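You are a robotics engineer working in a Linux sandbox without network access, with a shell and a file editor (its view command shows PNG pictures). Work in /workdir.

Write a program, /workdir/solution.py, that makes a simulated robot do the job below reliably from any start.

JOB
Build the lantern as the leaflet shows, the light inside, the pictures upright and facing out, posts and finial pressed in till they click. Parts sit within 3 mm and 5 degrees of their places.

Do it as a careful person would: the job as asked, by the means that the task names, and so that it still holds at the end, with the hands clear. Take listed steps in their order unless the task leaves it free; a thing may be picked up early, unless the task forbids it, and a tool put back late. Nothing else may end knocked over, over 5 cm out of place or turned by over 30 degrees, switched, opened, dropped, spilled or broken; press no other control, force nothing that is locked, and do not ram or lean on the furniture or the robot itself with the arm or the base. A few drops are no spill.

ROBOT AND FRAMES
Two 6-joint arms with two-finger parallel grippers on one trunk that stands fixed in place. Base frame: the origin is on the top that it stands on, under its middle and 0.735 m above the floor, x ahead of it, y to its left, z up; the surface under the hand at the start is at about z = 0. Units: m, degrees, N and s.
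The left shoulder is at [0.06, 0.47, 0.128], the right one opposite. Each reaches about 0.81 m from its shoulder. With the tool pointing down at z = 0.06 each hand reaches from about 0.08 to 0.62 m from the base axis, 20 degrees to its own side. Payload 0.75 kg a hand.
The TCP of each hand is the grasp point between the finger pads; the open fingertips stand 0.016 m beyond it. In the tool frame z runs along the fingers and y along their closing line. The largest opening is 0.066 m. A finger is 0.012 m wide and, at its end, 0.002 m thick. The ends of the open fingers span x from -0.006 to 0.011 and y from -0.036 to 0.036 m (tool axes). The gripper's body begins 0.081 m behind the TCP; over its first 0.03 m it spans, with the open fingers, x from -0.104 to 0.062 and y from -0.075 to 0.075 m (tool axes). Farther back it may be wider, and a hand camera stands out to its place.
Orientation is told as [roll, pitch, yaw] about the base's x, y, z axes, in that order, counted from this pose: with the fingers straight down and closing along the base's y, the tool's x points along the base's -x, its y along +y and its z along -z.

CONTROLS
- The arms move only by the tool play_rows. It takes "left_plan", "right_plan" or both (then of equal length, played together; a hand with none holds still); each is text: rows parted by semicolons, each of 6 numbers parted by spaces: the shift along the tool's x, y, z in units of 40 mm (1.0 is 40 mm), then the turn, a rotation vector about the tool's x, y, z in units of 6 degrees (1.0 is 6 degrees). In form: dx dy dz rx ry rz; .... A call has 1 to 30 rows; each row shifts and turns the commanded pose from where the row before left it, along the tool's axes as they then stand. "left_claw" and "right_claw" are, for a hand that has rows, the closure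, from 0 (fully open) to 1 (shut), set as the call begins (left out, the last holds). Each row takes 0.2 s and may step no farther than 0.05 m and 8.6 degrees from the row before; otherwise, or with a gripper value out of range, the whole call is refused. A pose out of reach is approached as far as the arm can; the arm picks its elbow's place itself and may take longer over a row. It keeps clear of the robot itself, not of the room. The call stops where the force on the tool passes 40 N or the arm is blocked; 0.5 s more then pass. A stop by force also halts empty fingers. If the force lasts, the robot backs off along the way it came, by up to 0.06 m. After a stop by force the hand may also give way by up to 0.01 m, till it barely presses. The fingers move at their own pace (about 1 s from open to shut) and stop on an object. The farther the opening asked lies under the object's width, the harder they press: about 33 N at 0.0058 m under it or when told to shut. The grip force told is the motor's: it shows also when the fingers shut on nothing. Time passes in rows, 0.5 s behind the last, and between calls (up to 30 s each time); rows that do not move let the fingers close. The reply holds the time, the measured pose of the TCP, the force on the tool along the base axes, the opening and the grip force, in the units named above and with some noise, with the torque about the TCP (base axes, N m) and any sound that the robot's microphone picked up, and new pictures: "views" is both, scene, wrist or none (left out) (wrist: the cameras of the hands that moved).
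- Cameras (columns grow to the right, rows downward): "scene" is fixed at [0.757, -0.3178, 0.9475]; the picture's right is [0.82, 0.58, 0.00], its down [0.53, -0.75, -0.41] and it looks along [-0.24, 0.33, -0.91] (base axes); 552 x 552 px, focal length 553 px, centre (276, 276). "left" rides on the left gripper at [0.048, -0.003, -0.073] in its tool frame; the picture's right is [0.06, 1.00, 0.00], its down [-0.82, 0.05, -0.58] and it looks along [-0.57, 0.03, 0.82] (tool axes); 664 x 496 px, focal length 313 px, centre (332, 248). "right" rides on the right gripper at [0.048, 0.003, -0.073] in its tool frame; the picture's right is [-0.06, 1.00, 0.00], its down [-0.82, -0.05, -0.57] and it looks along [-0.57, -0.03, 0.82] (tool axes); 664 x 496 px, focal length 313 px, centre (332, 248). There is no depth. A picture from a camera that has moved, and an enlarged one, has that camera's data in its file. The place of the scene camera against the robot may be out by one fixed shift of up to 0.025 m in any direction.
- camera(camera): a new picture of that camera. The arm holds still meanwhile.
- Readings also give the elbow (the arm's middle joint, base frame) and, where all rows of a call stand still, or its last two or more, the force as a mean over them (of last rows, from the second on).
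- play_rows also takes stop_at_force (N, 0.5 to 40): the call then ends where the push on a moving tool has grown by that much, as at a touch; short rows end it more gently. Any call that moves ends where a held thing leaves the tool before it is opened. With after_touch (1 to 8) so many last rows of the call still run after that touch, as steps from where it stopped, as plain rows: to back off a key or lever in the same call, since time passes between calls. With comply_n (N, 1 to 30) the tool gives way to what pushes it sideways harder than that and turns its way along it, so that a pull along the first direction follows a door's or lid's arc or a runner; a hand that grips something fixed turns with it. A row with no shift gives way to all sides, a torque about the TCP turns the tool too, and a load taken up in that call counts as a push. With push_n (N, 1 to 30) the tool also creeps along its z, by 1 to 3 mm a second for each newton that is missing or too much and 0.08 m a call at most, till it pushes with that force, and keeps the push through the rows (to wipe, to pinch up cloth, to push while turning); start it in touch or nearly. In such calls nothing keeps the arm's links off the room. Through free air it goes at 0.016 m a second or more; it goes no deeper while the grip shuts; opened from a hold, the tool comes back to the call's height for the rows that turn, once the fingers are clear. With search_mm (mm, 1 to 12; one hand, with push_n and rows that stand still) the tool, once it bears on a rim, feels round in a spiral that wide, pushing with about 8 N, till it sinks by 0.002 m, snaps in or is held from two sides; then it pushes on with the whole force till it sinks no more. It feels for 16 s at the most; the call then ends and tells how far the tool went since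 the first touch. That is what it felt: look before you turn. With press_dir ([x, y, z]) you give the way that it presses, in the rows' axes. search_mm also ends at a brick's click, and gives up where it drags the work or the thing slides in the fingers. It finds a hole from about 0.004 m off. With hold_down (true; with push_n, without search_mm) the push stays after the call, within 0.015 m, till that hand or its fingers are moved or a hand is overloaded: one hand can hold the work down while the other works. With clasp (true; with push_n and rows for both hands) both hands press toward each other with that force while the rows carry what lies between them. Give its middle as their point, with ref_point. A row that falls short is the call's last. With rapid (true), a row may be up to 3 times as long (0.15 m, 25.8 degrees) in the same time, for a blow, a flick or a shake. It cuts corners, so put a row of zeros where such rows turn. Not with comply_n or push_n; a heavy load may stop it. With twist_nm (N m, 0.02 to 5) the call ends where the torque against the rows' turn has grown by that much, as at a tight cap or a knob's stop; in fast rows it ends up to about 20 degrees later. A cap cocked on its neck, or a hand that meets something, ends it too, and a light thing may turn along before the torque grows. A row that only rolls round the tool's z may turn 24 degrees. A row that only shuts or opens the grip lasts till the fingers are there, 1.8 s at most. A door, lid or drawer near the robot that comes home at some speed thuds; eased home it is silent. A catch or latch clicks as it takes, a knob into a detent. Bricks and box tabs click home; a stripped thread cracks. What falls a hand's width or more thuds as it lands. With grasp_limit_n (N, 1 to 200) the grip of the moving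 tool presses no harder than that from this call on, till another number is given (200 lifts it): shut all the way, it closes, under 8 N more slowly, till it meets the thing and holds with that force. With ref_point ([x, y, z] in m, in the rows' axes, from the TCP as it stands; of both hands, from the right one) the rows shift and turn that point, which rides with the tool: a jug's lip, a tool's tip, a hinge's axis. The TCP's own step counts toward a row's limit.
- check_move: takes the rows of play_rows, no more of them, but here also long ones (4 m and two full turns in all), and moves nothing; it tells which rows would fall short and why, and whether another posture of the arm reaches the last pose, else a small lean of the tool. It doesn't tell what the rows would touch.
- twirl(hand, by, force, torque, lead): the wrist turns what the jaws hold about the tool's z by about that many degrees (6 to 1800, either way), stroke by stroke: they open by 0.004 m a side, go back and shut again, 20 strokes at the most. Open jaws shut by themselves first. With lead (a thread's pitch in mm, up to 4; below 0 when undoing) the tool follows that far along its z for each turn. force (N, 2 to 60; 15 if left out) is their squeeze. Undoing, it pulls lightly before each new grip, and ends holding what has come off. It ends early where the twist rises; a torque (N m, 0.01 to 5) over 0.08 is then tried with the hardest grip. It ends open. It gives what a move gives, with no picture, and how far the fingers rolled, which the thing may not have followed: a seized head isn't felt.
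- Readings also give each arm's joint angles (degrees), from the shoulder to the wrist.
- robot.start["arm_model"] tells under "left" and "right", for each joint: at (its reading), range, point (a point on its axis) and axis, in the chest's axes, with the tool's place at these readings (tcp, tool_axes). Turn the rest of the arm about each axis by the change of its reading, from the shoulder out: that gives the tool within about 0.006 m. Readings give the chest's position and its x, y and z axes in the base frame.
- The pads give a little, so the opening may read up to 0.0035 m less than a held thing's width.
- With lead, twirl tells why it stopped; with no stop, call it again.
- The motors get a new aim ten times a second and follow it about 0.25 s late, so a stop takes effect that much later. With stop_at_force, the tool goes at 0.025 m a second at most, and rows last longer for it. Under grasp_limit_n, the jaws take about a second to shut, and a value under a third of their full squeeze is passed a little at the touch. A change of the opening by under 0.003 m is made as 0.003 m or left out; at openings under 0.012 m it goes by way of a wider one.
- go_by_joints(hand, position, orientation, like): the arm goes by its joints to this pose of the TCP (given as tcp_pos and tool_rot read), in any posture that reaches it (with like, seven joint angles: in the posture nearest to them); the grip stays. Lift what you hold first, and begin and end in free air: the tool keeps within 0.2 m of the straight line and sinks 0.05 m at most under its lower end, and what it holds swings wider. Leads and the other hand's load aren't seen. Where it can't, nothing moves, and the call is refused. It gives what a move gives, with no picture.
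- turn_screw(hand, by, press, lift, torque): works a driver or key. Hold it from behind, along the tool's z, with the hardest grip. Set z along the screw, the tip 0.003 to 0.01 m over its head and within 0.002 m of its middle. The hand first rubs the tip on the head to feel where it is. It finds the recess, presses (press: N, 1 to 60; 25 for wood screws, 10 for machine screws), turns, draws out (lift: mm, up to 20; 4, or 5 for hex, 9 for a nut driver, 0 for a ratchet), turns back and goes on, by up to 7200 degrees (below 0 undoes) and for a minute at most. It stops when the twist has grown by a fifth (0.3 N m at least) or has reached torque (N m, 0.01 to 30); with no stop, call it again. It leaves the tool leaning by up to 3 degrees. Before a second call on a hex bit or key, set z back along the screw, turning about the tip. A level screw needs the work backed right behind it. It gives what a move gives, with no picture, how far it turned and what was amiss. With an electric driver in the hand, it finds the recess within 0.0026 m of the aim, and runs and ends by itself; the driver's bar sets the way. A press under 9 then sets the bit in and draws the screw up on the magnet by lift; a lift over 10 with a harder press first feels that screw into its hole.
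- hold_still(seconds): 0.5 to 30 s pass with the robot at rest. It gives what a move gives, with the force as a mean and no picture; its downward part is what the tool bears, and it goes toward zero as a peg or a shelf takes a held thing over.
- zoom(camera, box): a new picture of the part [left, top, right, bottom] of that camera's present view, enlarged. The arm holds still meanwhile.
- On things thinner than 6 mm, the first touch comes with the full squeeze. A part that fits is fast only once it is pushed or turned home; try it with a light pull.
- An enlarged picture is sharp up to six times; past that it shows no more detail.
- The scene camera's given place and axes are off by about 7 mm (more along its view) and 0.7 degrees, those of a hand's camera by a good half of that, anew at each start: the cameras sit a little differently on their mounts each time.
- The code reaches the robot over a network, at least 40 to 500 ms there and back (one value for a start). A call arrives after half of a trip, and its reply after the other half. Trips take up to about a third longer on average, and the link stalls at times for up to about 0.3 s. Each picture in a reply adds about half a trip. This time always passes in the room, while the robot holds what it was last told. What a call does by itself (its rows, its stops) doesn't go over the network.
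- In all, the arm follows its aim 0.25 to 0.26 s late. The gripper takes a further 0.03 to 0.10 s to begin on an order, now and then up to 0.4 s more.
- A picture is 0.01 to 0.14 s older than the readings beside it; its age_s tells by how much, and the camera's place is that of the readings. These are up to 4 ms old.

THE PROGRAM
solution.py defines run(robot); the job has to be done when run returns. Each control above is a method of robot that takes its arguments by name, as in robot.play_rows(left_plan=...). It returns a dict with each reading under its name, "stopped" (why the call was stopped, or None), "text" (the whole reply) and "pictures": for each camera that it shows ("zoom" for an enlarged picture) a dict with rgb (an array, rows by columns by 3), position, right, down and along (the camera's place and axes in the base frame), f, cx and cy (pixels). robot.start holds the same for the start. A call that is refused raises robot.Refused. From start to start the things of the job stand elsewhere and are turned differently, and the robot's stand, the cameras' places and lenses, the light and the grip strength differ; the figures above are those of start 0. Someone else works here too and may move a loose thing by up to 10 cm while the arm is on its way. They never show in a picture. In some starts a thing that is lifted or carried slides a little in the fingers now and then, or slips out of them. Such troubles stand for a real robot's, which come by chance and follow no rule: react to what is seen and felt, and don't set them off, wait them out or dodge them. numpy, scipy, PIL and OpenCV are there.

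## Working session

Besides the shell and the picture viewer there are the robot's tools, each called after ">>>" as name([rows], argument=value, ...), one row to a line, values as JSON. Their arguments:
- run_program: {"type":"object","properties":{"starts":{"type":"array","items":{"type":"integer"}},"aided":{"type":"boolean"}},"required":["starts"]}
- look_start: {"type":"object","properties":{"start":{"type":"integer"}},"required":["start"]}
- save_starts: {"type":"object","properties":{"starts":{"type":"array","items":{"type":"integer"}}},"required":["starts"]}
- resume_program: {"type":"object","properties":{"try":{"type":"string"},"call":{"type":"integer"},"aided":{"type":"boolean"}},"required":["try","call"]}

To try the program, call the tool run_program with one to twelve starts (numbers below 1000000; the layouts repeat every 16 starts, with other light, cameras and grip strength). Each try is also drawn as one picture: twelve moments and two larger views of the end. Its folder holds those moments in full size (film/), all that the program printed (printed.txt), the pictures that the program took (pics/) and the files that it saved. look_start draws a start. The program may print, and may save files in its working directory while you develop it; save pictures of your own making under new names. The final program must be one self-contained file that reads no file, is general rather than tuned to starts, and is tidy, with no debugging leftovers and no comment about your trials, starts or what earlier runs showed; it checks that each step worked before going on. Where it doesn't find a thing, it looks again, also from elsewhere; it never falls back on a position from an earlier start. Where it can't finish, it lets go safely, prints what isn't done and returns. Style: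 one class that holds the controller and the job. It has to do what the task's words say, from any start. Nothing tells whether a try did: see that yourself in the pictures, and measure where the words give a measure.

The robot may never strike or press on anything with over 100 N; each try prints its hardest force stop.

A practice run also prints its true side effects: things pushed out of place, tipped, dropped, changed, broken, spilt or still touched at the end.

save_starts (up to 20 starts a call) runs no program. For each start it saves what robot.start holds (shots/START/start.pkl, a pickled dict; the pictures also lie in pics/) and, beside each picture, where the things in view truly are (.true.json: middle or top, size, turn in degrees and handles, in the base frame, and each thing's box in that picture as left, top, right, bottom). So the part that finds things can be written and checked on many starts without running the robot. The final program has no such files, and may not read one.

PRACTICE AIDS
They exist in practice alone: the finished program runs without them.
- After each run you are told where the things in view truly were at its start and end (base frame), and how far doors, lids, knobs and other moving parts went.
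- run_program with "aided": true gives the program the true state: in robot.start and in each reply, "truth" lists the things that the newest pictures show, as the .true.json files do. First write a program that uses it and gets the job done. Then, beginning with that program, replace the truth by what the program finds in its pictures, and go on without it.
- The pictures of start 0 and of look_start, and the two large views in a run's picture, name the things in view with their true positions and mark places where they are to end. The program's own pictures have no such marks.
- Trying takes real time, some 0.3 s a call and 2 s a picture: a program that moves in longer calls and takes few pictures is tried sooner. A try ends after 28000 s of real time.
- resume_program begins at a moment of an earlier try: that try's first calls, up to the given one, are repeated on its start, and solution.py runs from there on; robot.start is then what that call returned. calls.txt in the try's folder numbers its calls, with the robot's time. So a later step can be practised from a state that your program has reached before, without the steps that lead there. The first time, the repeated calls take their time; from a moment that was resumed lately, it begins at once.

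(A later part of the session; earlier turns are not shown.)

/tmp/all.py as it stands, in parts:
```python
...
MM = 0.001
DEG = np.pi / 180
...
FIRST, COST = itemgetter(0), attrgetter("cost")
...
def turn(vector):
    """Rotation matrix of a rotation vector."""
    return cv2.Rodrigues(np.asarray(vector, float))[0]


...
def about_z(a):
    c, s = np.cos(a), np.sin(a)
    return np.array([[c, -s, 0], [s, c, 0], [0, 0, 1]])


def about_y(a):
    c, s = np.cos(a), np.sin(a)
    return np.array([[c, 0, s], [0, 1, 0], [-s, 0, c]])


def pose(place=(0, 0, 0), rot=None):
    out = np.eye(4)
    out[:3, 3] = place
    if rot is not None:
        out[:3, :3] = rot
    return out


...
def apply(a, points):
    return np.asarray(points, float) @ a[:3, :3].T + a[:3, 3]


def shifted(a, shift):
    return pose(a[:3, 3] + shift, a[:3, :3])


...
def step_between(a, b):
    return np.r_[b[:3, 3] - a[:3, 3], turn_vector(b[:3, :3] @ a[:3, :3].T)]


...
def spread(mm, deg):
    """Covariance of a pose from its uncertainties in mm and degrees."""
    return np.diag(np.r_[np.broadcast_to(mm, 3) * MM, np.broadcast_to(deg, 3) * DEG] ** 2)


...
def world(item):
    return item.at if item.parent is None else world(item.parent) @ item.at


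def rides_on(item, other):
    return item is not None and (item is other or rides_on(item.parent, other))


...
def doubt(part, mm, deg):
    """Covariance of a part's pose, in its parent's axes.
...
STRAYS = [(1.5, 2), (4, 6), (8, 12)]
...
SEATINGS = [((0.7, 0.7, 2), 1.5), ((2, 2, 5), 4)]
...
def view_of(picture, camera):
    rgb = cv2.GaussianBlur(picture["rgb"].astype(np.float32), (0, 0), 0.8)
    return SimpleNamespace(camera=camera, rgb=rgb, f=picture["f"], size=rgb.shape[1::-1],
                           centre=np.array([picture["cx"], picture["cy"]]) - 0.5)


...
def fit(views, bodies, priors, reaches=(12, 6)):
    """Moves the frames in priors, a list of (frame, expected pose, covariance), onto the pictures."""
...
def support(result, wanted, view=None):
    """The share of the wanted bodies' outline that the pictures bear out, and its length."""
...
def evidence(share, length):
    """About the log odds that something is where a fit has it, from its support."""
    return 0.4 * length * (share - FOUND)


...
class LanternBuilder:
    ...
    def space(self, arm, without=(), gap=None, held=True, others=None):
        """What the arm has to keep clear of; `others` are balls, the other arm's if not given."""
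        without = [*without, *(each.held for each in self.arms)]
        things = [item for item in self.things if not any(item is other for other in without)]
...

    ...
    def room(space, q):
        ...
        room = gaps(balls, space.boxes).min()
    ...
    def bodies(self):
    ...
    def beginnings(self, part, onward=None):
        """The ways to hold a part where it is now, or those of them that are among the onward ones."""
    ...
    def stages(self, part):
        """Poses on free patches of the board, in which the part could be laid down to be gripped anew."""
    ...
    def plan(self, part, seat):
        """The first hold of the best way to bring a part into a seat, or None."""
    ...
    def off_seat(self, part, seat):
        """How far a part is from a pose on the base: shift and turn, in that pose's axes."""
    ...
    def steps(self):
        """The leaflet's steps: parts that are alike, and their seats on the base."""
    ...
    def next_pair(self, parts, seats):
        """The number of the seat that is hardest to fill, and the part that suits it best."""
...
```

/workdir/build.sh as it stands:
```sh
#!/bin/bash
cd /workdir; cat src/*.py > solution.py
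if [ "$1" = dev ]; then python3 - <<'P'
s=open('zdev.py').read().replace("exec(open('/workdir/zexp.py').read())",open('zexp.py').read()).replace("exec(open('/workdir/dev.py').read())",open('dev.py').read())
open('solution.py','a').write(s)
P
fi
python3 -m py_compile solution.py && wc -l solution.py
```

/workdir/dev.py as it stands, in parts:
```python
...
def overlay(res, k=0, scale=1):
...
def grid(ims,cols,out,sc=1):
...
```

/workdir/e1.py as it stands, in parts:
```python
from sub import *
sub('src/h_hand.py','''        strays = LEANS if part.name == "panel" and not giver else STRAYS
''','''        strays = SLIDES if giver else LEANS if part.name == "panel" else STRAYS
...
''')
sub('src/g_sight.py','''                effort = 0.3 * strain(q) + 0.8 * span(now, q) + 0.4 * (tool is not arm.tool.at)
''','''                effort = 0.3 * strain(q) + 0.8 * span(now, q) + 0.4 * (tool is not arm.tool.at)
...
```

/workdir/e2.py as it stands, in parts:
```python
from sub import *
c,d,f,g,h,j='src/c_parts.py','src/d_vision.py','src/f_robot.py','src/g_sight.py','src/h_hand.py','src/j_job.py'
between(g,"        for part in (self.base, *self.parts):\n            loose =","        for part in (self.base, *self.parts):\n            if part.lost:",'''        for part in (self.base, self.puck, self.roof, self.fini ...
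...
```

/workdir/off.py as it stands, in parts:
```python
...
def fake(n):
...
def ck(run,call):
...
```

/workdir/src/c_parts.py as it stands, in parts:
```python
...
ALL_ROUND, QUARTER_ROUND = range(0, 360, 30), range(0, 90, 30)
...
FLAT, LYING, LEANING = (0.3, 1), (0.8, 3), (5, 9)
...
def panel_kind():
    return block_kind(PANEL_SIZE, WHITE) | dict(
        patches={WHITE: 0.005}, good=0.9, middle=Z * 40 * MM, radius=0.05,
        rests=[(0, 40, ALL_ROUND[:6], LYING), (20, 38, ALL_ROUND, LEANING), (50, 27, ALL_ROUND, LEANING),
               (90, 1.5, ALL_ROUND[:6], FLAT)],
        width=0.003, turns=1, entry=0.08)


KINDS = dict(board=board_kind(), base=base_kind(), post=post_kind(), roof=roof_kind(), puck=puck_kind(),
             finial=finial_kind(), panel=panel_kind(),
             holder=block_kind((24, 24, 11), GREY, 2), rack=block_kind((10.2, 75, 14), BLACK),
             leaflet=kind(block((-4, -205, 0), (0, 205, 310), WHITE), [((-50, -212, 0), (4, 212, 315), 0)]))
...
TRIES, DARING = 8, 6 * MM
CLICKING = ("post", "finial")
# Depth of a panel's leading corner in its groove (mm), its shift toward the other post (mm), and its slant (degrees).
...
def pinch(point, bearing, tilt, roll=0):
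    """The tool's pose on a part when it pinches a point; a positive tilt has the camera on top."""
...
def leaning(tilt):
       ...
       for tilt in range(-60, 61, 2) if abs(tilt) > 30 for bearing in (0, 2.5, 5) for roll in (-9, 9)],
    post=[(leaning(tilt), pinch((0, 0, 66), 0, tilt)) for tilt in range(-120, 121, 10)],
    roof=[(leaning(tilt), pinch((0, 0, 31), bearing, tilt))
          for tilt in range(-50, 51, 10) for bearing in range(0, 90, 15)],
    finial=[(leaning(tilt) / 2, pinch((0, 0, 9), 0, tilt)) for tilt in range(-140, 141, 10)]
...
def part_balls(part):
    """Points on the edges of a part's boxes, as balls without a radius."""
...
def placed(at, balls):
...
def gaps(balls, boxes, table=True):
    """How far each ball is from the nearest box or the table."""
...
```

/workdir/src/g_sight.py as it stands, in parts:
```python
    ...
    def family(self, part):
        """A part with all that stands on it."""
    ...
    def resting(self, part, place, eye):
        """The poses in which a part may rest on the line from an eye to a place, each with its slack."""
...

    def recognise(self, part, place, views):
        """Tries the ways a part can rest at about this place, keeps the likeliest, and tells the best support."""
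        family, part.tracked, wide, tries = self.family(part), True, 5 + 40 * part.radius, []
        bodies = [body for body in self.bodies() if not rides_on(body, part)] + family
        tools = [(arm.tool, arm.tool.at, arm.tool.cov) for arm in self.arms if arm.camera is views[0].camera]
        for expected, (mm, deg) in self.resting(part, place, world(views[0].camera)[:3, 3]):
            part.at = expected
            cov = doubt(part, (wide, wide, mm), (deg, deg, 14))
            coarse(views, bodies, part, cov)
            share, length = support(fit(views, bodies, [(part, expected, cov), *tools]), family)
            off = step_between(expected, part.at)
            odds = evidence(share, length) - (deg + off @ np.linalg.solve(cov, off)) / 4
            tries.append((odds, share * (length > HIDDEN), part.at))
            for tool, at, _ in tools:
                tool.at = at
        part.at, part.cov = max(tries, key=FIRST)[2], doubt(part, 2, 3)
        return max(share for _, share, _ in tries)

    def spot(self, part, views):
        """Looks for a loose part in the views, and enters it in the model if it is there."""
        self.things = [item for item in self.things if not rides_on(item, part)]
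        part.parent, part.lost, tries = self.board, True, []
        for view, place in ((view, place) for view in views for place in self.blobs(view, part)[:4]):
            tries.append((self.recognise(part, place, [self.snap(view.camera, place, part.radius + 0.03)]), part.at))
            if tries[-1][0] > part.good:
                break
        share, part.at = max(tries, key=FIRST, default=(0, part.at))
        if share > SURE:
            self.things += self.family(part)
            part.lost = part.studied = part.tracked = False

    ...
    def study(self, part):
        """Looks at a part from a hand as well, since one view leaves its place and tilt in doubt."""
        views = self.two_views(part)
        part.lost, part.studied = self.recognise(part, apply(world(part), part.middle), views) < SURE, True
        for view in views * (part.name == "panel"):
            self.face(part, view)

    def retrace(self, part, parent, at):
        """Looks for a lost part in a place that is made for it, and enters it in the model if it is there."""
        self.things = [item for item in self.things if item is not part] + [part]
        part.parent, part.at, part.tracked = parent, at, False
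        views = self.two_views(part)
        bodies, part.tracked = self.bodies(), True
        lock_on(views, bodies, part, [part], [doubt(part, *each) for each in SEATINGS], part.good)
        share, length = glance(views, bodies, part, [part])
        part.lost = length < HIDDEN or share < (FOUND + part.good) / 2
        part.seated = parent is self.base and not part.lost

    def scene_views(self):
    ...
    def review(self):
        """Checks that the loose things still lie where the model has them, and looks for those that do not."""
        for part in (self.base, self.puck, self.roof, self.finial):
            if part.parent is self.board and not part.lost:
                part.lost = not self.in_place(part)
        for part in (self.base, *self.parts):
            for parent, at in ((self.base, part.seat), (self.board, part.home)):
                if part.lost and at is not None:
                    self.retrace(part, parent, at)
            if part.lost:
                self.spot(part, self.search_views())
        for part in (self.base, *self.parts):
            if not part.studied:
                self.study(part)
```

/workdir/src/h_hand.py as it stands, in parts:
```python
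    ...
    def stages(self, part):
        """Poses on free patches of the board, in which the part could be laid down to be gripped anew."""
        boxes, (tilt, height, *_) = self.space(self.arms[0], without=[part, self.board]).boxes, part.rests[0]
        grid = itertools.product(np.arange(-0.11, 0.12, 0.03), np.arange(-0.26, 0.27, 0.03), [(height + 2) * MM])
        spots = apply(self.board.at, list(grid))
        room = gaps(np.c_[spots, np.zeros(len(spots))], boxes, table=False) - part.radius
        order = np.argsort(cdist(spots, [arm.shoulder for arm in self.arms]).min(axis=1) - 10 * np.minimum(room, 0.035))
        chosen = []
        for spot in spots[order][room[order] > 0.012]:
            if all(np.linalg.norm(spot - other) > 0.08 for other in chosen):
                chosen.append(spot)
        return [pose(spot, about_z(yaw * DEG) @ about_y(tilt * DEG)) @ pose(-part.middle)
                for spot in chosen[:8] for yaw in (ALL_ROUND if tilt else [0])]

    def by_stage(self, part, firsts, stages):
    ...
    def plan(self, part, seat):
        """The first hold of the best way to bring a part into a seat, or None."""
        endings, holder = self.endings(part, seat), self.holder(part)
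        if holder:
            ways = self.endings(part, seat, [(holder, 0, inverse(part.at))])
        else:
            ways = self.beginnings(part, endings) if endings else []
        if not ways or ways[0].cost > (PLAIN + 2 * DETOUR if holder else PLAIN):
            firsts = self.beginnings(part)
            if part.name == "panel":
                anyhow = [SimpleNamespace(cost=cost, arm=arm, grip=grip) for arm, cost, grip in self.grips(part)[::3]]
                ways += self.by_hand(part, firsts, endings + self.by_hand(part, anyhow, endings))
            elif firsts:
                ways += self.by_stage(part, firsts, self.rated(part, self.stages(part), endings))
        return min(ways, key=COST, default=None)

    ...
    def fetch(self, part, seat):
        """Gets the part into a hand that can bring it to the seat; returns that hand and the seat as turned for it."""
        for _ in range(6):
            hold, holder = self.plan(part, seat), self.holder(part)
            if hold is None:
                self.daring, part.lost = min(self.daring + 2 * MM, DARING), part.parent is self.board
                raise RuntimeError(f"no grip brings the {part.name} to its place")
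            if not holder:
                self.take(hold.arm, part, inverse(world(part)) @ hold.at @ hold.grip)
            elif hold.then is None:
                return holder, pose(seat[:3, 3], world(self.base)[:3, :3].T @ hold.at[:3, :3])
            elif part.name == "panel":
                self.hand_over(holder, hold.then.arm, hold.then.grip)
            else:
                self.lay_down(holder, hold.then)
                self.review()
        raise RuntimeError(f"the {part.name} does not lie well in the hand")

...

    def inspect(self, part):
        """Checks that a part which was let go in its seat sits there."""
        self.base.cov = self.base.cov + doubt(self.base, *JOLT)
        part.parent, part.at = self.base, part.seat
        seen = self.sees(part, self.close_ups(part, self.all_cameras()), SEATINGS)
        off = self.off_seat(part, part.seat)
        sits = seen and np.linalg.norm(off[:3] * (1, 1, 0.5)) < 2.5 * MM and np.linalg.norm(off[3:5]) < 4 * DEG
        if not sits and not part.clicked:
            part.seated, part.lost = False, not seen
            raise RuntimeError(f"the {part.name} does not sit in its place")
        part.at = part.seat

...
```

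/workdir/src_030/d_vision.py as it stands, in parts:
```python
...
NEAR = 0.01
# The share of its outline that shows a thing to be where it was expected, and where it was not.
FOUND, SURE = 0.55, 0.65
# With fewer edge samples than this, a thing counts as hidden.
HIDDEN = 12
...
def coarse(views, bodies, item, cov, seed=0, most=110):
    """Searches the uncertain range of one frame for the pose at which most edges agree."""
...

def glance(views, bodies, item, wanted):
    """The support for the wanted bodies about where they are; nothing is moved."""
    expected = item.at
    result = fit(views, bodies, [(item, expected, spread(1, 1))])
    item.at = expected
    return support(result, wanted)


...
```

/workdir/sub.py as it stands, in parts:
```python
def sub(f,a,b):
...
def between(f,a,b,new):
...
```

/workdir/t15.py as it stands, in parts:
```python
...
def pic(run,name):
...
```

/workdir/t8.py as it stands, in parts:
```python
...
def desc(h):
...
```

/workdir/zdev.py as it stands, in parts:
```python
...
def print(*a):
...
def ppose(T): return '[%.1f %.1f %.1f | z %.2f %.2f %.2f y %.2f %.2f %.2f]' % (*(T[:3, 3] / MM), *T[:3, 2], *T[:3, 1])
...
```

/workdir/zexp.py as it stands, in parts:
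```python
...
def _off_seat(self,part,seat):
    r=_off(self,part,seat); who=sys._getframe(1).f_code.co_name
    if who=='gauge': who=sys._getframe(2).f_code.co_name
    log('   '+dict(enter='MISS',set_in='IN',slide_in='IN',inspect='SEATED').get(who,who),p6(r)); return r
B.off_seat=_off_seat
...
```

```bash
cd /workdir && cat picof.py; cat > t31.py <<'E'
exec(open('t15.py').read().split("if __name__")[0])
import subprocess
run='033_start91'; ims=[]
for c in (189,207,224,241,333,356,376):
    s=ck(run,c); part=[p for p in s.posts if p.seat is not None and not p.seated][0]
    names=subprocess.run(['python3','picof.py',run,str(c-1),str(c)],capture_output=True,text=True).stdout.split()
    names=[n.split('/')[-1][:-4] for n in names if n.endswith('png')]
    arm=min(s.arms,key=lambda a:np.linalg.norm(a.tool.at[:3,3]-world(part)[:3,3]))
    views=[view_of(pic(run,n),cam) for n,cam in zip(names,(arm.camera,s.scene))]
    at0=part.at; out=[]
    for at in (at0,at0@pose(2*part.middle,turn(X*np.pi))):
        part.at=at; t=arm.tool.at; r=fit(views,s.bodies(),[(part,at,spread(1,1)),(arm.tool,t,arm.tool.cov)])
        out.append('%s ev %.1f '%(world(part)[:2,2].round(1),evidence(*support(r,[part])))+' '.join('%.2f/%d'%support(r,[part],v) for v in views))
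        if c in(189,241): ims+=[overlay(r,k,1) for k in range(2)]
        arm.tool.at=t
    print(c,names,out)
grid(ims,4,'v/a.png')
E
python3 t31.py
```

```text
import sys,glob,os
def picof(run):
    calls=[int(l.split()[0]) for l in open('runs/%s/calls.txt'%run) if l.split() and l.split()[0].isdigit() and l.split()[3] in('camera','zoom')]
    fs=sorted(glob.glob('runs/%s/pics/*.png'%run),key=lambda f:int(os.path.basename(f).split('_')[0]))
    return dict(zip(calls,fs[len(fs)-len(calls):]))
if __name__=='__main__':
    d=picof(sys.argv[1]); print(*[d[int(c)] for c in sys.argv[2:]])
189 ['220_zoom', '221_zoom'] ['[0.3 1. ] ev 19.8 0.74/107 0.97/69', '[-0.3 -1. ] ev 6.3 0.53/107 0.78/79']
207 ['240_zoom', '241_zoom'] ['[0.3 1. ] ev 18.2 0.67/104 0.97/76', '[-0.3 -1. ] ev 4.8 0.49/104 0.78/77']
224 ['259_zoom', '260_zoom'] ['[0.3 1. ] ev 17.5 0.66/98 0.97/76', '[-0.3 -1. ] ev 4.7 0.49/100 0.79/77']
241 ['277_zoom', '278_zoom'] ['[-0.3 -1. ] ev 15.6 0.75/103 0.78/79', '[0.3 1. ] ev 29.1 0.98/98 0.96/74']
333 ['374_zoom', '375_zoom'] ['[-0.6  0.8] ev 15.4 0.00/0 1.00/86', '[ 0.6 -0.8] ev 11.9 0.00/0 0.86/94']
356 ['399_zoom', '400_zoom'] ['[-0.6  0.8] ev 15.6 1.00/10 0.99/78', '[ 0.6 -0.8] ev 10.4 1.00/5 0.83/83']
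376 ['420_zoom', '421_zoom'] ['[-0.6  0.8] ev 8.2 0.53/74 0.80/84', '[ 0.6 -0.8] ev 6.0 0.52/72 0.71/102']
```

View /workdir/v/a.png

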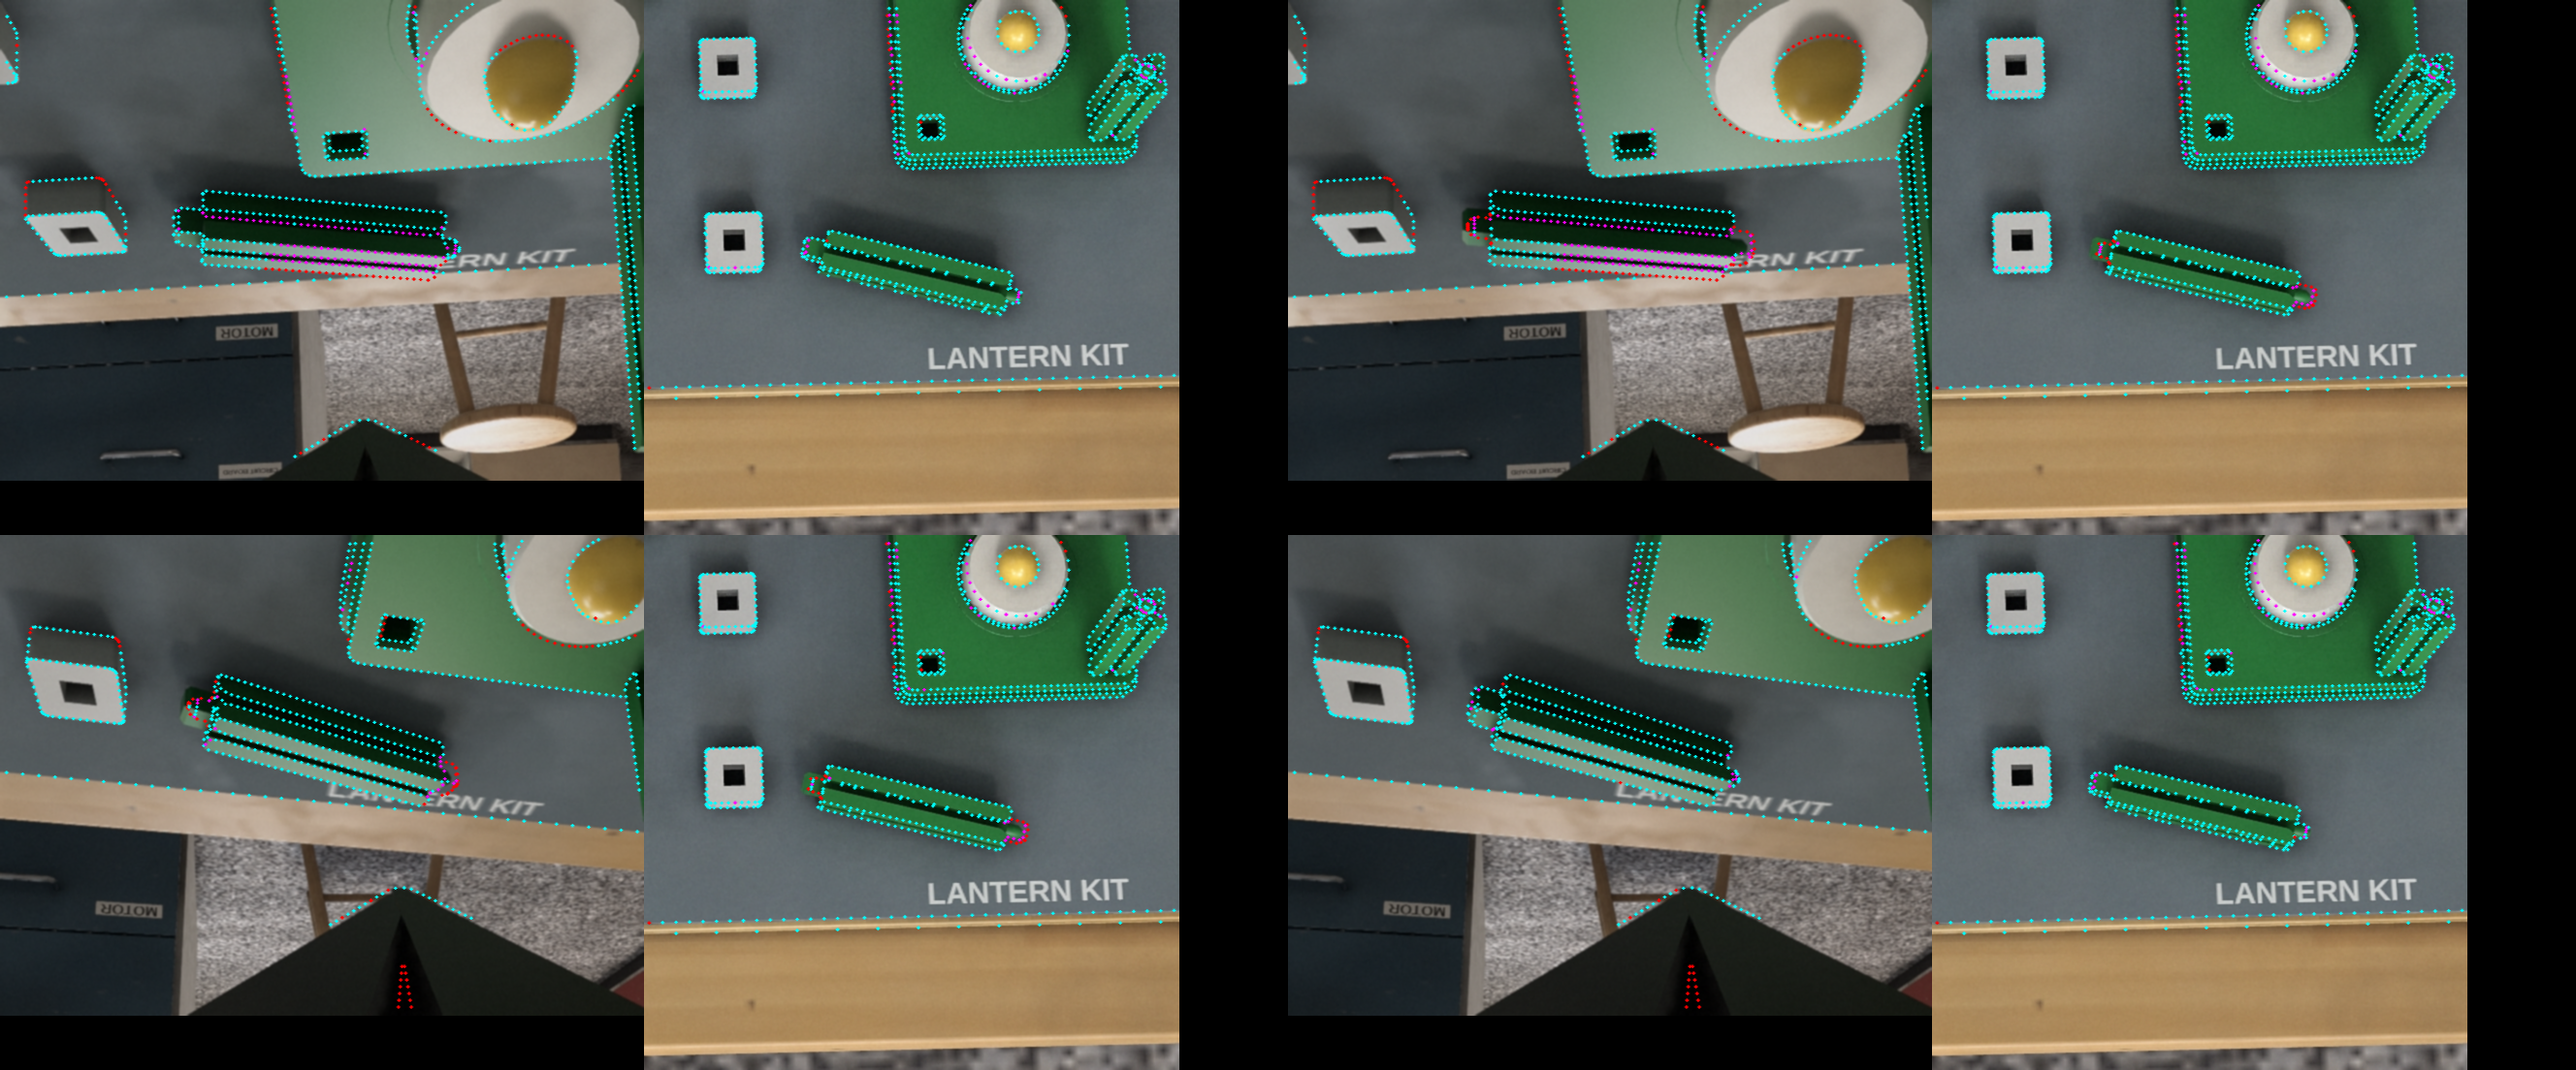

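```bash
cd /workdir && cp -r src src_033 && cat t23.py | head -40 && cat > /tmp/e.py <<'E'
from sub import *
g='src/g_sight.py'; h='src/h_hand.py'
sub('src/d_vision.py','''# The share of its outline that shows a thing to be where it was expected, and where it was not.
FOUND, SURE = 0.55, 0.65
''','''# The share of its outline that shows a thing to be where it was expected.
FOUND = 0.55
''')
sub('src/d_vision.py','''def glance(views,''','''def sure(part, share):
    """Whether this share of its outline shows a part to be where it was not expected."""
    return share > (FOUND + part.good) / 2


def glance(views,''')
between(g,'    def recognise(self, part, place, views):','    def spot(self, part, views):','''    def recognise(self, part, place, views):
        """Tries the ways a part can rest at about this place, keeps the likeliest, and tells the best support."""
        family, part.tracked, wide = self.family(part), True, 5 + 40 * part.radius
        bodies = [body for body in self.bodies() if not rides_on(body, part)] + family
        tools = [(arm.tool, arm.tool.at, arm.tool.cov) for arm in self.arms if arm.camera is views[0].camera]

        def tried(expected, slack):
            (mm, deg), part.at = slack, expected
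            cov = doubt(part, (wide, wide, mm), (deg, deg, 14))
            coarse(views, bodies, part, cov)
            share, length = support(fit(views, bodies, [(part, expected, cov), *tools]), family)
            for tool, at, _ in tools:
                tool.at = at
            off = step_between(expected, part.at)
            odds = evidence(share, length) - (deg + off @ np.linalg.solve(cov, off)) / 4
            return odds, share * (length > HIDDEN), part.at, slack

        tries = [tried(*rest) for rest in self.resting(part, place, world(views[-1].camera)[:3, 3])]
        if part.name == "post":
            _, _, at, slack = max(tries, key=FIRST)
            tries.append(tried(at @ pose(2 * part.middle, turn(X * np.pi)), slack))
        part.at, part.cov = max(tries, key=FIRST)[2], doubt(part, 2, 3)
        return max(share for _, share, _, _ in tries)

''')
sub(g,'if share > SURE:','if sure(part, share):')
sub(g,'''        part.lost, part.studied = self.recognise(part, apply(world(part), part.middle), views) < SURE, True
''','''        part.lost, part.studied = not sure(part, self.recognise(part, apply(world(part), part.middle), views)), True
''')
sub(g,'''for each in SEATINGS], part.good)
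        share, length = glance(views, bodies, part, [part])
        part.lost = length < HIDDEN or share < (FOUND + part.good) / 2
        part.seated = parent is self.base and not part.lost
''','''for each in STRAYS[:2]], part.good)
        share, length = glance(views, bodies, part, [part])
        part.lost = not sure(part, share * (length > HIDDEN))
        part.seated = parent is self.base and not part.lost and self.sits(part)
''')
sub(g,'''            for parent, at in ((self.base, part.seat), (self.board, part.home)):
                if part.lost and at is not None:
                    self.retrace(part, parent, at)
''','''            for parent, at in part.haunts:
                if part.lost:
                    self.retrace(part, parent, at)
''')
E
grep -n "SURE" src/*.py
```

```text
# dumps every try of recognise (1 and 2 views) for the loose parts of runs 028/029
exec(open('t15.py').read().split("if __name__")[0])
import os,re
from picof import picof
def tries_of(s,part,place,views):
    family, part.tracked, wide, tries = s.family(part), True, 5 + 40 * part.radius, []
    bodies = [body for body in s.bodies() if not rides_on(body, part)] + family
    tools = [(arm.tool, arm.tool.at, arm.tool.cov) for arm in s.arms if arm.camera is views[0].camera]
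    for expected, (mm, deg) in s.resting(part, place, world(views[0].camera)[:3, 3]):
        part.at = expected
        cov = doubt(part, (wide, wide, mm), (deg, deg, 14))
        coarse(views, bodies, part, cov)
        share, length = support(fit(views, bodies, [(part, expected, cov), *tools]), family)
        off = step_between(expected, part.at)
        tries.append(dict(share=share,length=length,deg=deg,maha=off @ np.linalg.solve(cov, off),off=off,W=world(part),E=s.board.at@expected))
        for tool, at, _ in tools: tool.at = at
    return tries
out=[]; S0=pickle.load(open('shots/0/start.pkl','rb')); MOUNT={n:inverse(tool_reading(S0,n))@camera_reading(S0['pictures'][n]) for n in HANDS}
for d in sorted(glob.glob('runs/02[89]_start*'))[::-1][int(sys.argv[1])::2]:
    run=d.split('/')[1]; P=picof(run); name=lambda c: os.path.basename(P[int(c)])[:-4]
    cks=sorted(int(f[:-4]) for f in os.listdir('runs/%s/ck'%run))
    s=ck(run,cks[0])
    for p in (s.puck,s.roof,s.finial): vars(p).update(KINDS[p.name])
    S={a.name:json.load(open('runs/%s/pics/000_%s.json'%(run,a.name))) for a in s.arms}
    lines=open(d+'/log.txt').read().split('\n')
    for l in lines:
        m=re.match(r'\[(\d+) t\d+\] recognise #\d+ (\w+) (\d) \[(.*?)\] ([\d.]+) \[(.*?) \|',l)
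        if not m or int(m[1])>cks[0]: continue
        for a in s.arms: put(s,a,s.parking(a))
        part=getattr(s,m[2]); ref=part.at; v=view_of(pic(run,name(m[1])),s.scene)
        cam=world(s.scene); ray=cam[:3,:3]@np.r_[(np.array(v.size)/2-v.centre)/v.f,1]; place=cam[:3,3]+ray*(0.025-cam[2,3])/ray[2]
        views=[v]
        if m[3]=='2':
            j=pic(run,name(int(m[1])-1)); C=camera_reading(j)
            pre=[x for x in lines[:lines.index(l)] if '> watch' in x][-1]; arm=s.arms['right' in pre.split()[4]]; put(s,arm,C@inverse(MOUNT[arm.name]))
            w=[c for c in P if c<int(m[1]) and P[c].endswith(arm.name+'.png')][-1]; jw=pic(run,name(w))
            if np.allclose(jw['position'],j['position'],atol=.002):
                s.things=[t for t in s.things if t is not part]
                try: s.measure([view_of(jw,arm.camera)])
                except RuntimeError: pass
src/d_vision.py:5:FOUND, SURE = 0.55, 0.65
src/g_sight.py:275:        if share > SURE:
src/g_sight.py:289:        part.lost, part.studied = self.recognise(part, apply(world(part), part.middle), views) < SURE, True
```

```bash
cd /workdir && cat >> /tmp/e.py <<'E'
sub(g,'in part.haunts:','in self.haunts(part):')
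sub(g,'''    def retrace(self, part, parent, at):
        """Looks for a lost part in a place that is made for it, and enters it in the model if it is there."""
''','''    def haunts(self, part):
        """Where a lost part is looked for first: in and on a seat that it was taken to, and where it came from."""
        rises = () if part.seat is None else (0, 0.85 * part.entry)
        seats = [(self.base, shifted(part.seat, Z * rise)) for rise in rises]
        return seats if part.home is None else seats + [(self.board, part.home)]

    def retrace(self, part, parent, at):
        """Looks for a lost part at a pose, and enters it in the model if it is there."""
''')
sub(h,'''    def inspect(self, part):''','''    def sits(self, part):
        off = self.off_seat(part, part.seat)
        return np.linalg.norm(off[:3] * (1, 1, 0.5)) < 2.5 * MM and np.linalg.norm(off[3:5]) < 4 * DEG

    def inspect(self, part):''')
between(h,'''        off = self.off_seat(part, part.seat)
        sits =''','''            part.seated, part.lost = False''','''        if not (part.clicked or seen and self.sits(part)):
''')
c='src/c_parts.py'
sub(c,'''rests=[(0, 40, ALL_ROUND[:6], LYING), (20, 38, ALL_ROUND, LEANING), (50, 27, ALL_ROUND, LEANING),''','''rests=[(50, 27, ALL_ROUND, LEANING), (20, 38, ALL_ROUND, LEANING), (0, 40, ALL_ROUND[:6], LYING),''')
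sub(c,'''    post=[(leaning(tilt), pinch((0, 0, 66), 0, tilt)) for tilt in range(-120, 121, 10)],
''','''    post=[(leaning(tilt), pinch((0, 0, 66), 0, tilt)) for tilt in range(-120, 121, 10)]
    + [(5, pinch((0, 0, z), 0, tilt)) for z in (40, 14) for tilt in range(-150, 151, 15)],
''')
sub(c,'CLICKING = ("post", "finial")','CLICKING, HANDED_OVER = ("post", "finial"), ("post", "panel")')
sub(h,'''            if part.name == "panel":
                anyhow''','''            if part.name in HANDED_OVER:
                anyhow''')
sub(h,'''            elif part.name == "panel":
                self.hand_over''','''            elif part.name in HANDED_OVER:
                self.hand_over''')
sub(h,'room[order] > 0.012]','room[order] > min(0.012, room.max() - 0.005)]')
sub(h,'''        return [pose(spot, about_z(yaw * DEG) @ about_y(tilt * DEG)) @ pose(-part.middle)
                for spot in chosen[:8] for yaw in (ALL_ROUND if tilt else [0])]
''','''        poses = [pose(spot, about_z(yaw * DEG) @ about_y(tilt * DEG)) @ pose(-part.middle)
                 for spot in chosen[:8] for yaw in (ALL_ROUND if tilt else [0])]
        balls = part_balls(part)
        return [at for at in poses if gaps(placed(at, balls), boxes, table=False).min() > 3 * MM]
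''')
for f in ('zexp.py','zexp_drop.py','zexp_full.py'):
    sub(f,"inspect='SEATED'","sits='SEATED'")
E
python3 /tmp/e.py && ./build.sh && cat > t30.py <<'E'
exec(open('t8.py').read().split("if __name__")[0])
for c in (189,333):
    s=ck('033_start91',c); part=[p for p in s.posts if p.seat is not None and not p.seated][0]
    for k,v in KINDS['post'].items(): setattr(part,k,v)
    print(ppose(world(part)))
    t=time.time()
    f=s.beginnings(part); print('firsts',[(desc(h),round(h.cost,1)) for h in f])
    h=s.plan(part,part.seat); print(desc(h),h and h.cost,time.time()-t,len(s.stages(part)))
# random lying posts
rng=np.random.default_rng(1); ok=0;n=0
while n<40:
    at=pose((rng.uniform(-.11,.14),rng.uniform(-.22,.1),.008),about_z(rng.uniform(0,6.28))@about_y(np.pi/2))@pose(-part.middle)
    part.at=at
    if gaps(placed(world(part),part_balls(part)),s.space(s.arms[0],without=[part,s.board]).boxes,False).min()<0: continue
    n+=1; out=[]
    for s.daring in (0,.002,.004,.006):
        h=s.plan(part,part.seat)
        if h: break
    print((apply(at,part.middle)[:2]*1000).round(),at[:2,2].round(1),s.daring,desc(h),h and round(h.cost,1))
E
python3 t30.py
```

```text
2108 solution.py
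[561.5 -107.3 19.1 | z 0.25 0.97 0.00 y -0.97 0.25 -0.01]
firsts [('r-135@0,40v', np.float64(7.0)), ('r-120@0,14v', np.float64(7.2)), ('r-120@0,40v', np.float64(7.7)), ('r-120@0,66v', np.float64(12.8))]
r-120@0,14v>l+60@0,66^ 12.248019187197823 0.22252392768859863 48
[590.2 -115.5 19.0 | z -0.58 0.81 0.00 y -0.81 -0.58 -0.02]
firsts []
NONE None 0.1987299919128418 48
[ 127. -120.] [-0.9  0.5] 0 r+45@0,14^>l-60@0,66v 17.0
[ 97. -89.] [-1.  -0.3] 0 r-60@0,14v>l+60@0,66^ 11.9
[-103.   21.] [-1.  -0.2] 0 r+60@0,66^ 3.1
[-40. -65.] [ 1.  -0.1] 0 r-105@0,14v>l+60@0,66^ 11.6
[130.  12.] [-1.  -0.3] 0.006 NONE None
[-100.  -51.] [-1.   0.3] 0 r+60@0,66^ 3.1
[-94. -15.] [ 0.6 -0.8] 0 l-105@0,14v>r+30@0,66^ 9.5
[  38. -137.] [ 0.5 -0.8] 0 r+105@0,40^>l+50@0,66^ 15.5
[-73.  42.] [-0.4 -0.9] 0 r+60@0,66^ 3.7
[105.  60.] [-1.   0.2] 0.006 NONE None
[70. 47.] [-0.2  1. ] 0.006 NONE None
[ 131. -172.] [-1.   0.1] 0 r-75@0,14v>l+60@0,66^ 15.1
[114. -85.] [-0.8 -0.5] 0 r+60@0,14^>l-60@0,66v 14.0
[-104.   -4.] [ 0.9 -0.5] 0 r+60@0,66^ 4.2
[97. 63.] [-0.5 -0.8] 0.006 NONE None
[107. -18.] [ 0.4 -0.9] 0.006 NONE None
[ 139. -142.] [-0.  1.] 0 r+135@0,14^>l+60@0,66^ 13.3
[133.  28.] [ 0.3 -1. ] 0.006 NONE None
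[ 62. -60.] [0.9 0.5] 0 r+110@0,66^>l-120@0,14v>r+30@0,66^ 17.7
[ 82. -52.] [0.6 0.8] 0 r-120@0,14v>l+60@0,66^ 12.0
[131. -91.] [-0.3  1. ] 0.006 NONE None
[100. -95.] [ 1.  -0.2] 0 r-120@0,14v>l+60@0,66^ 11.9
[-60.  96.] [ 0. -1.] 0 r+60@0,66^ 3.2
[ 77. -78.] [0.3 1. ] 0 r+105@0,40^>l+50@0,66^ 16.0
[ 116. -215.] [-0.3  0.9] 0 r-90@0,14v>l+60@0,66^ 14.0
[ 140. -136.] [ 0.6 -0.8] 0.006 NONE None
[   2. -101.] [-1.   0.1] 0 r+40@0,66^ 2.7
[105.  14.] [-0.8 -0.6] 0.002 r+60@0,66^ 4.2
[-91.  88.] [-1.  -0.2] 0 l+60@0,66^ 4.4
[ 83. -51.] [-0.8 -0.6] 0 r+60@0,14^>l-60@0,66v 13.8
[ 24. -76.] [ 1.  -0.3] 0 r+100@0,66^>l-120@0,14v>r+30@0,66^ 17.8
[129.  35.] [-0.5 -0.9] 0 r+40@0,66^ 3.8
[101.  80.] [1.  0.1] 0.006 NONE None
[  40. -137.] [-0.1  1. ] 0 r-75@0,14v>l+60@0,66^ 12.7
[-56. -87.] [-1.   0.2] 0 r+50@0,66^ 2.8
[131.  21.] [-0.5  0.9] 0.006 NONE None
[109. -86.] [0.9 0.5] 0 r-120@0,66v>l+150@0,14^>r+30@0,66^ 19.5
[122. -21.] [0.7 0.7] 0 r-120@0,14v>l+60@0,66^ 12.1
[92. 32.] [ 0.9 -0.5] 0.006 NONE None
[51. 83.] [-0.6  0.8] 0.006 NONE None
```

```bash
cd /workdir && cat > t32.py <<'E'
exec(open('t8.py').read().split("if __name__")[0])
for n in range(16):
    self=fake(n); out=[]; t=time.time()
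    (p,),(s,)=self.steps()[0]; p.parent,p.at=self.base,s
    st=[len(self.stages(x)) for x in (self.finial,self.puck,self.roof)]
    parts,seats=map(list,self.steps()[1])
    while parts:
        k,part=self.next_pair(parts,seats); h=self.plan(part,seats[k]); out.append('%s %.1f'%(desc(h),h.cost))
        part.parent,part.at=self.base,seats.pop(k); parts=[p for p in parts if p is not part]
    print(n,st,' | '.join(out),'%.0fs'%(time.time()-t))
E
python3 t32.py > /tmp/new.txt; mv src src_new; cp -r src_033 src; python3 t32.py > /tmp/old.txt; rm -r src; mv src_new src; cat /tmp/new.txt; diff <(sed 's/ [0-9]*s$//' /tmp/old.txt) <(sed 's/ [0-9]*s$//' /tmp/new.txt) | grep '^<'
```

```text
0 [96, 8, 2] r+40@0,66^ 0.7 | r+20@0,66^ 0.2 | r+20@0,66^ 0.2 | r+10@0,66^ 0.0 8s
1 [96, 7, 1] r+30@0,66^ 0.4 | r+10@0,66^ 0.0 | r+10@0,66^ 0.0 | r+0@0,66v 0.0 9s
2 [96, 7, 2] r+40@0,66^ 0.7 | r+20@0,66^ 0.2 | r+20@0,66^ 0.2 | r+10@0,66^ 0.0 9s
3 [96, 7, 2] r+40@0,66^ 0.7 | r+20@0,66^ 0.2 | r+20@0,66^ 0.2 | r+10@0,66^ 0.0 9s
4 [96, 8, 2] r+50@0,66^ 1.2 | r+30@0,66^ 0.5 | r+30@0,66^ 0.4 | r+20@0,66^ 0.2 8s
5 [96, 7, 2] r+30@0,66^ 0.4 | r+10@0,66^ 0.0 | r+10@0,66^ 0.0 | r+0@0,66v 0.0 10s
6 [96, 8, 3] r+60@0,66^ 2.4 | r+50@0,66^ 1.0 | r+40@0,66^ 0.9 | r+30@0,66^ 0.4 8s
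7 [96, 8, 2] r+40@0,66^ 0.7 | r+20@0,66^ 0.2 | r+20@0,66^ 0.2 | r+10@0,66^ 0.0 9s
8 [96, 7, 3] r+40@0,66^ 0.7 | r+20@0,66^ 0.2 | r+20@0,66^ 0.2 | r+10@0,66^ 0.0 9s
9 [96, 8, 1] r+40@0,66^ 0.7 | r+20@0,66^ 0.2 | r+20@0,66^ 0.2 | r+10@0,66^ 0.0 9s
10 [96, 8, 2] r+40@0,66^ 0.7 | r+20@0,66^ 0.2 | r+20@0,66^ 0.2 | r+10@0,66^ 0.0 9s
11 [96, 7, 2] r+50@0,66^ 1.2 | r+30@0,66^ 0.5 | r+30@0,66^ 0.4 | r+20@0,66^ 0.2 8s
12 [96, 8, 2] r+40@0,66^ 0.7 | r+20@0,66^ 0.2 | r+20@0,66^ 0.2 | r+10@0,66^ 0.0 9s
13 [96, 8, 2] r+40@0,66^ 0.7 | r+20@0,66^ 0.2 | r+20@0,66^ 0.2 | r+10@0,66^ 0.0 8s
14 [96, 7, 1] r+40@0,66^ 0.7 | r+20@0,66^ 0.2 | r+20@0,66^ 0.2 | r+10@0,66^ 0.0 8s
15 [96, 8, 2] r+40@0,66^ 0.7 | r+20@0,66^ 0.2 | r+20@0,66^ 0.2 | r+10@0,66^ 0.0 8s
```

```bash
cd /workdir && python3 - <<'E'
import re
s=open('zexp_drop.py').read()
s=re.sub(r"_MODE=\[.*?\]\[_S%12\]","_MODE=[('post',1,'mid'),('post',2,'mid'),('panel',1,'mid'),('post',3,'mid'),('panel',2,'over'),('panel',2,'mid'),('post',4,'mid'),('panel',3,'over'),('post',2,'mid'),('panel',3,'mid'),('roof',1,'mid'),('panel',4,'mid')][_S%12]",s)
open('zexp_drop.py','w').write(s)
E
cp zexp_drop.py zexp.py && ./build.sh dev && cp zexp_full.py zexp.py && awk 'length>120' src/*.py | wc -l && python3 - <<'E'
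# smoke test of the dev build: import and call the wrapped helpers offline
import os,pickle,types
os.makedirs('/tmp/x_start96',exist_ok=True); os.chdir('/tmp/x_start96')
g={}; exec(compile(open('/workdir/solution.py').read(),'s','exec'),g); print(g['_MODE'])
import ast,builtins
t=ast.parse(open('/workdir/solution.py').read())
names={n.id for n in ast.walk(t) if isinstance(n,ast.Name) and isinstance(n.ctx,ast.Load)}
stored={n.id for n in ast.walk(t) if isinstance(n,ast.Name) and not isinstance(n.ctx,ast.Load)}|{a.arg for n in ast.walk(t) if isinstance(n,ast.arguments) for a in n.args+[x for x in (n.vararg,n.kwarg) if x]}|{n.name for n in ast.walk(t) if isinstance(n,(ast.FunctionDef,ast.ExceptHandler))}
print(names-stored-set(g)-set(dir(builtins)))
attrs={n.attr for n in ast.walk(t) if isinstance(n,ast.Attribute) and isinstance(n.value,ast.Name) and n.value.id=='self'}
print(attrs-set(dir(g['LanternBuilder'])))
E
```

```text
2251 solution.py
0
('post', 1, 'mid')
set()
{'finial', 'robot', 'state', 'base', 'leaflet', 'dice', 'shunned', 'panels', 'parts', 'kit', 'puck', 'heading', 'board', 'things', 'arms', 'posts', 'scene', 'daring', 'roof', 'fitting'}
```

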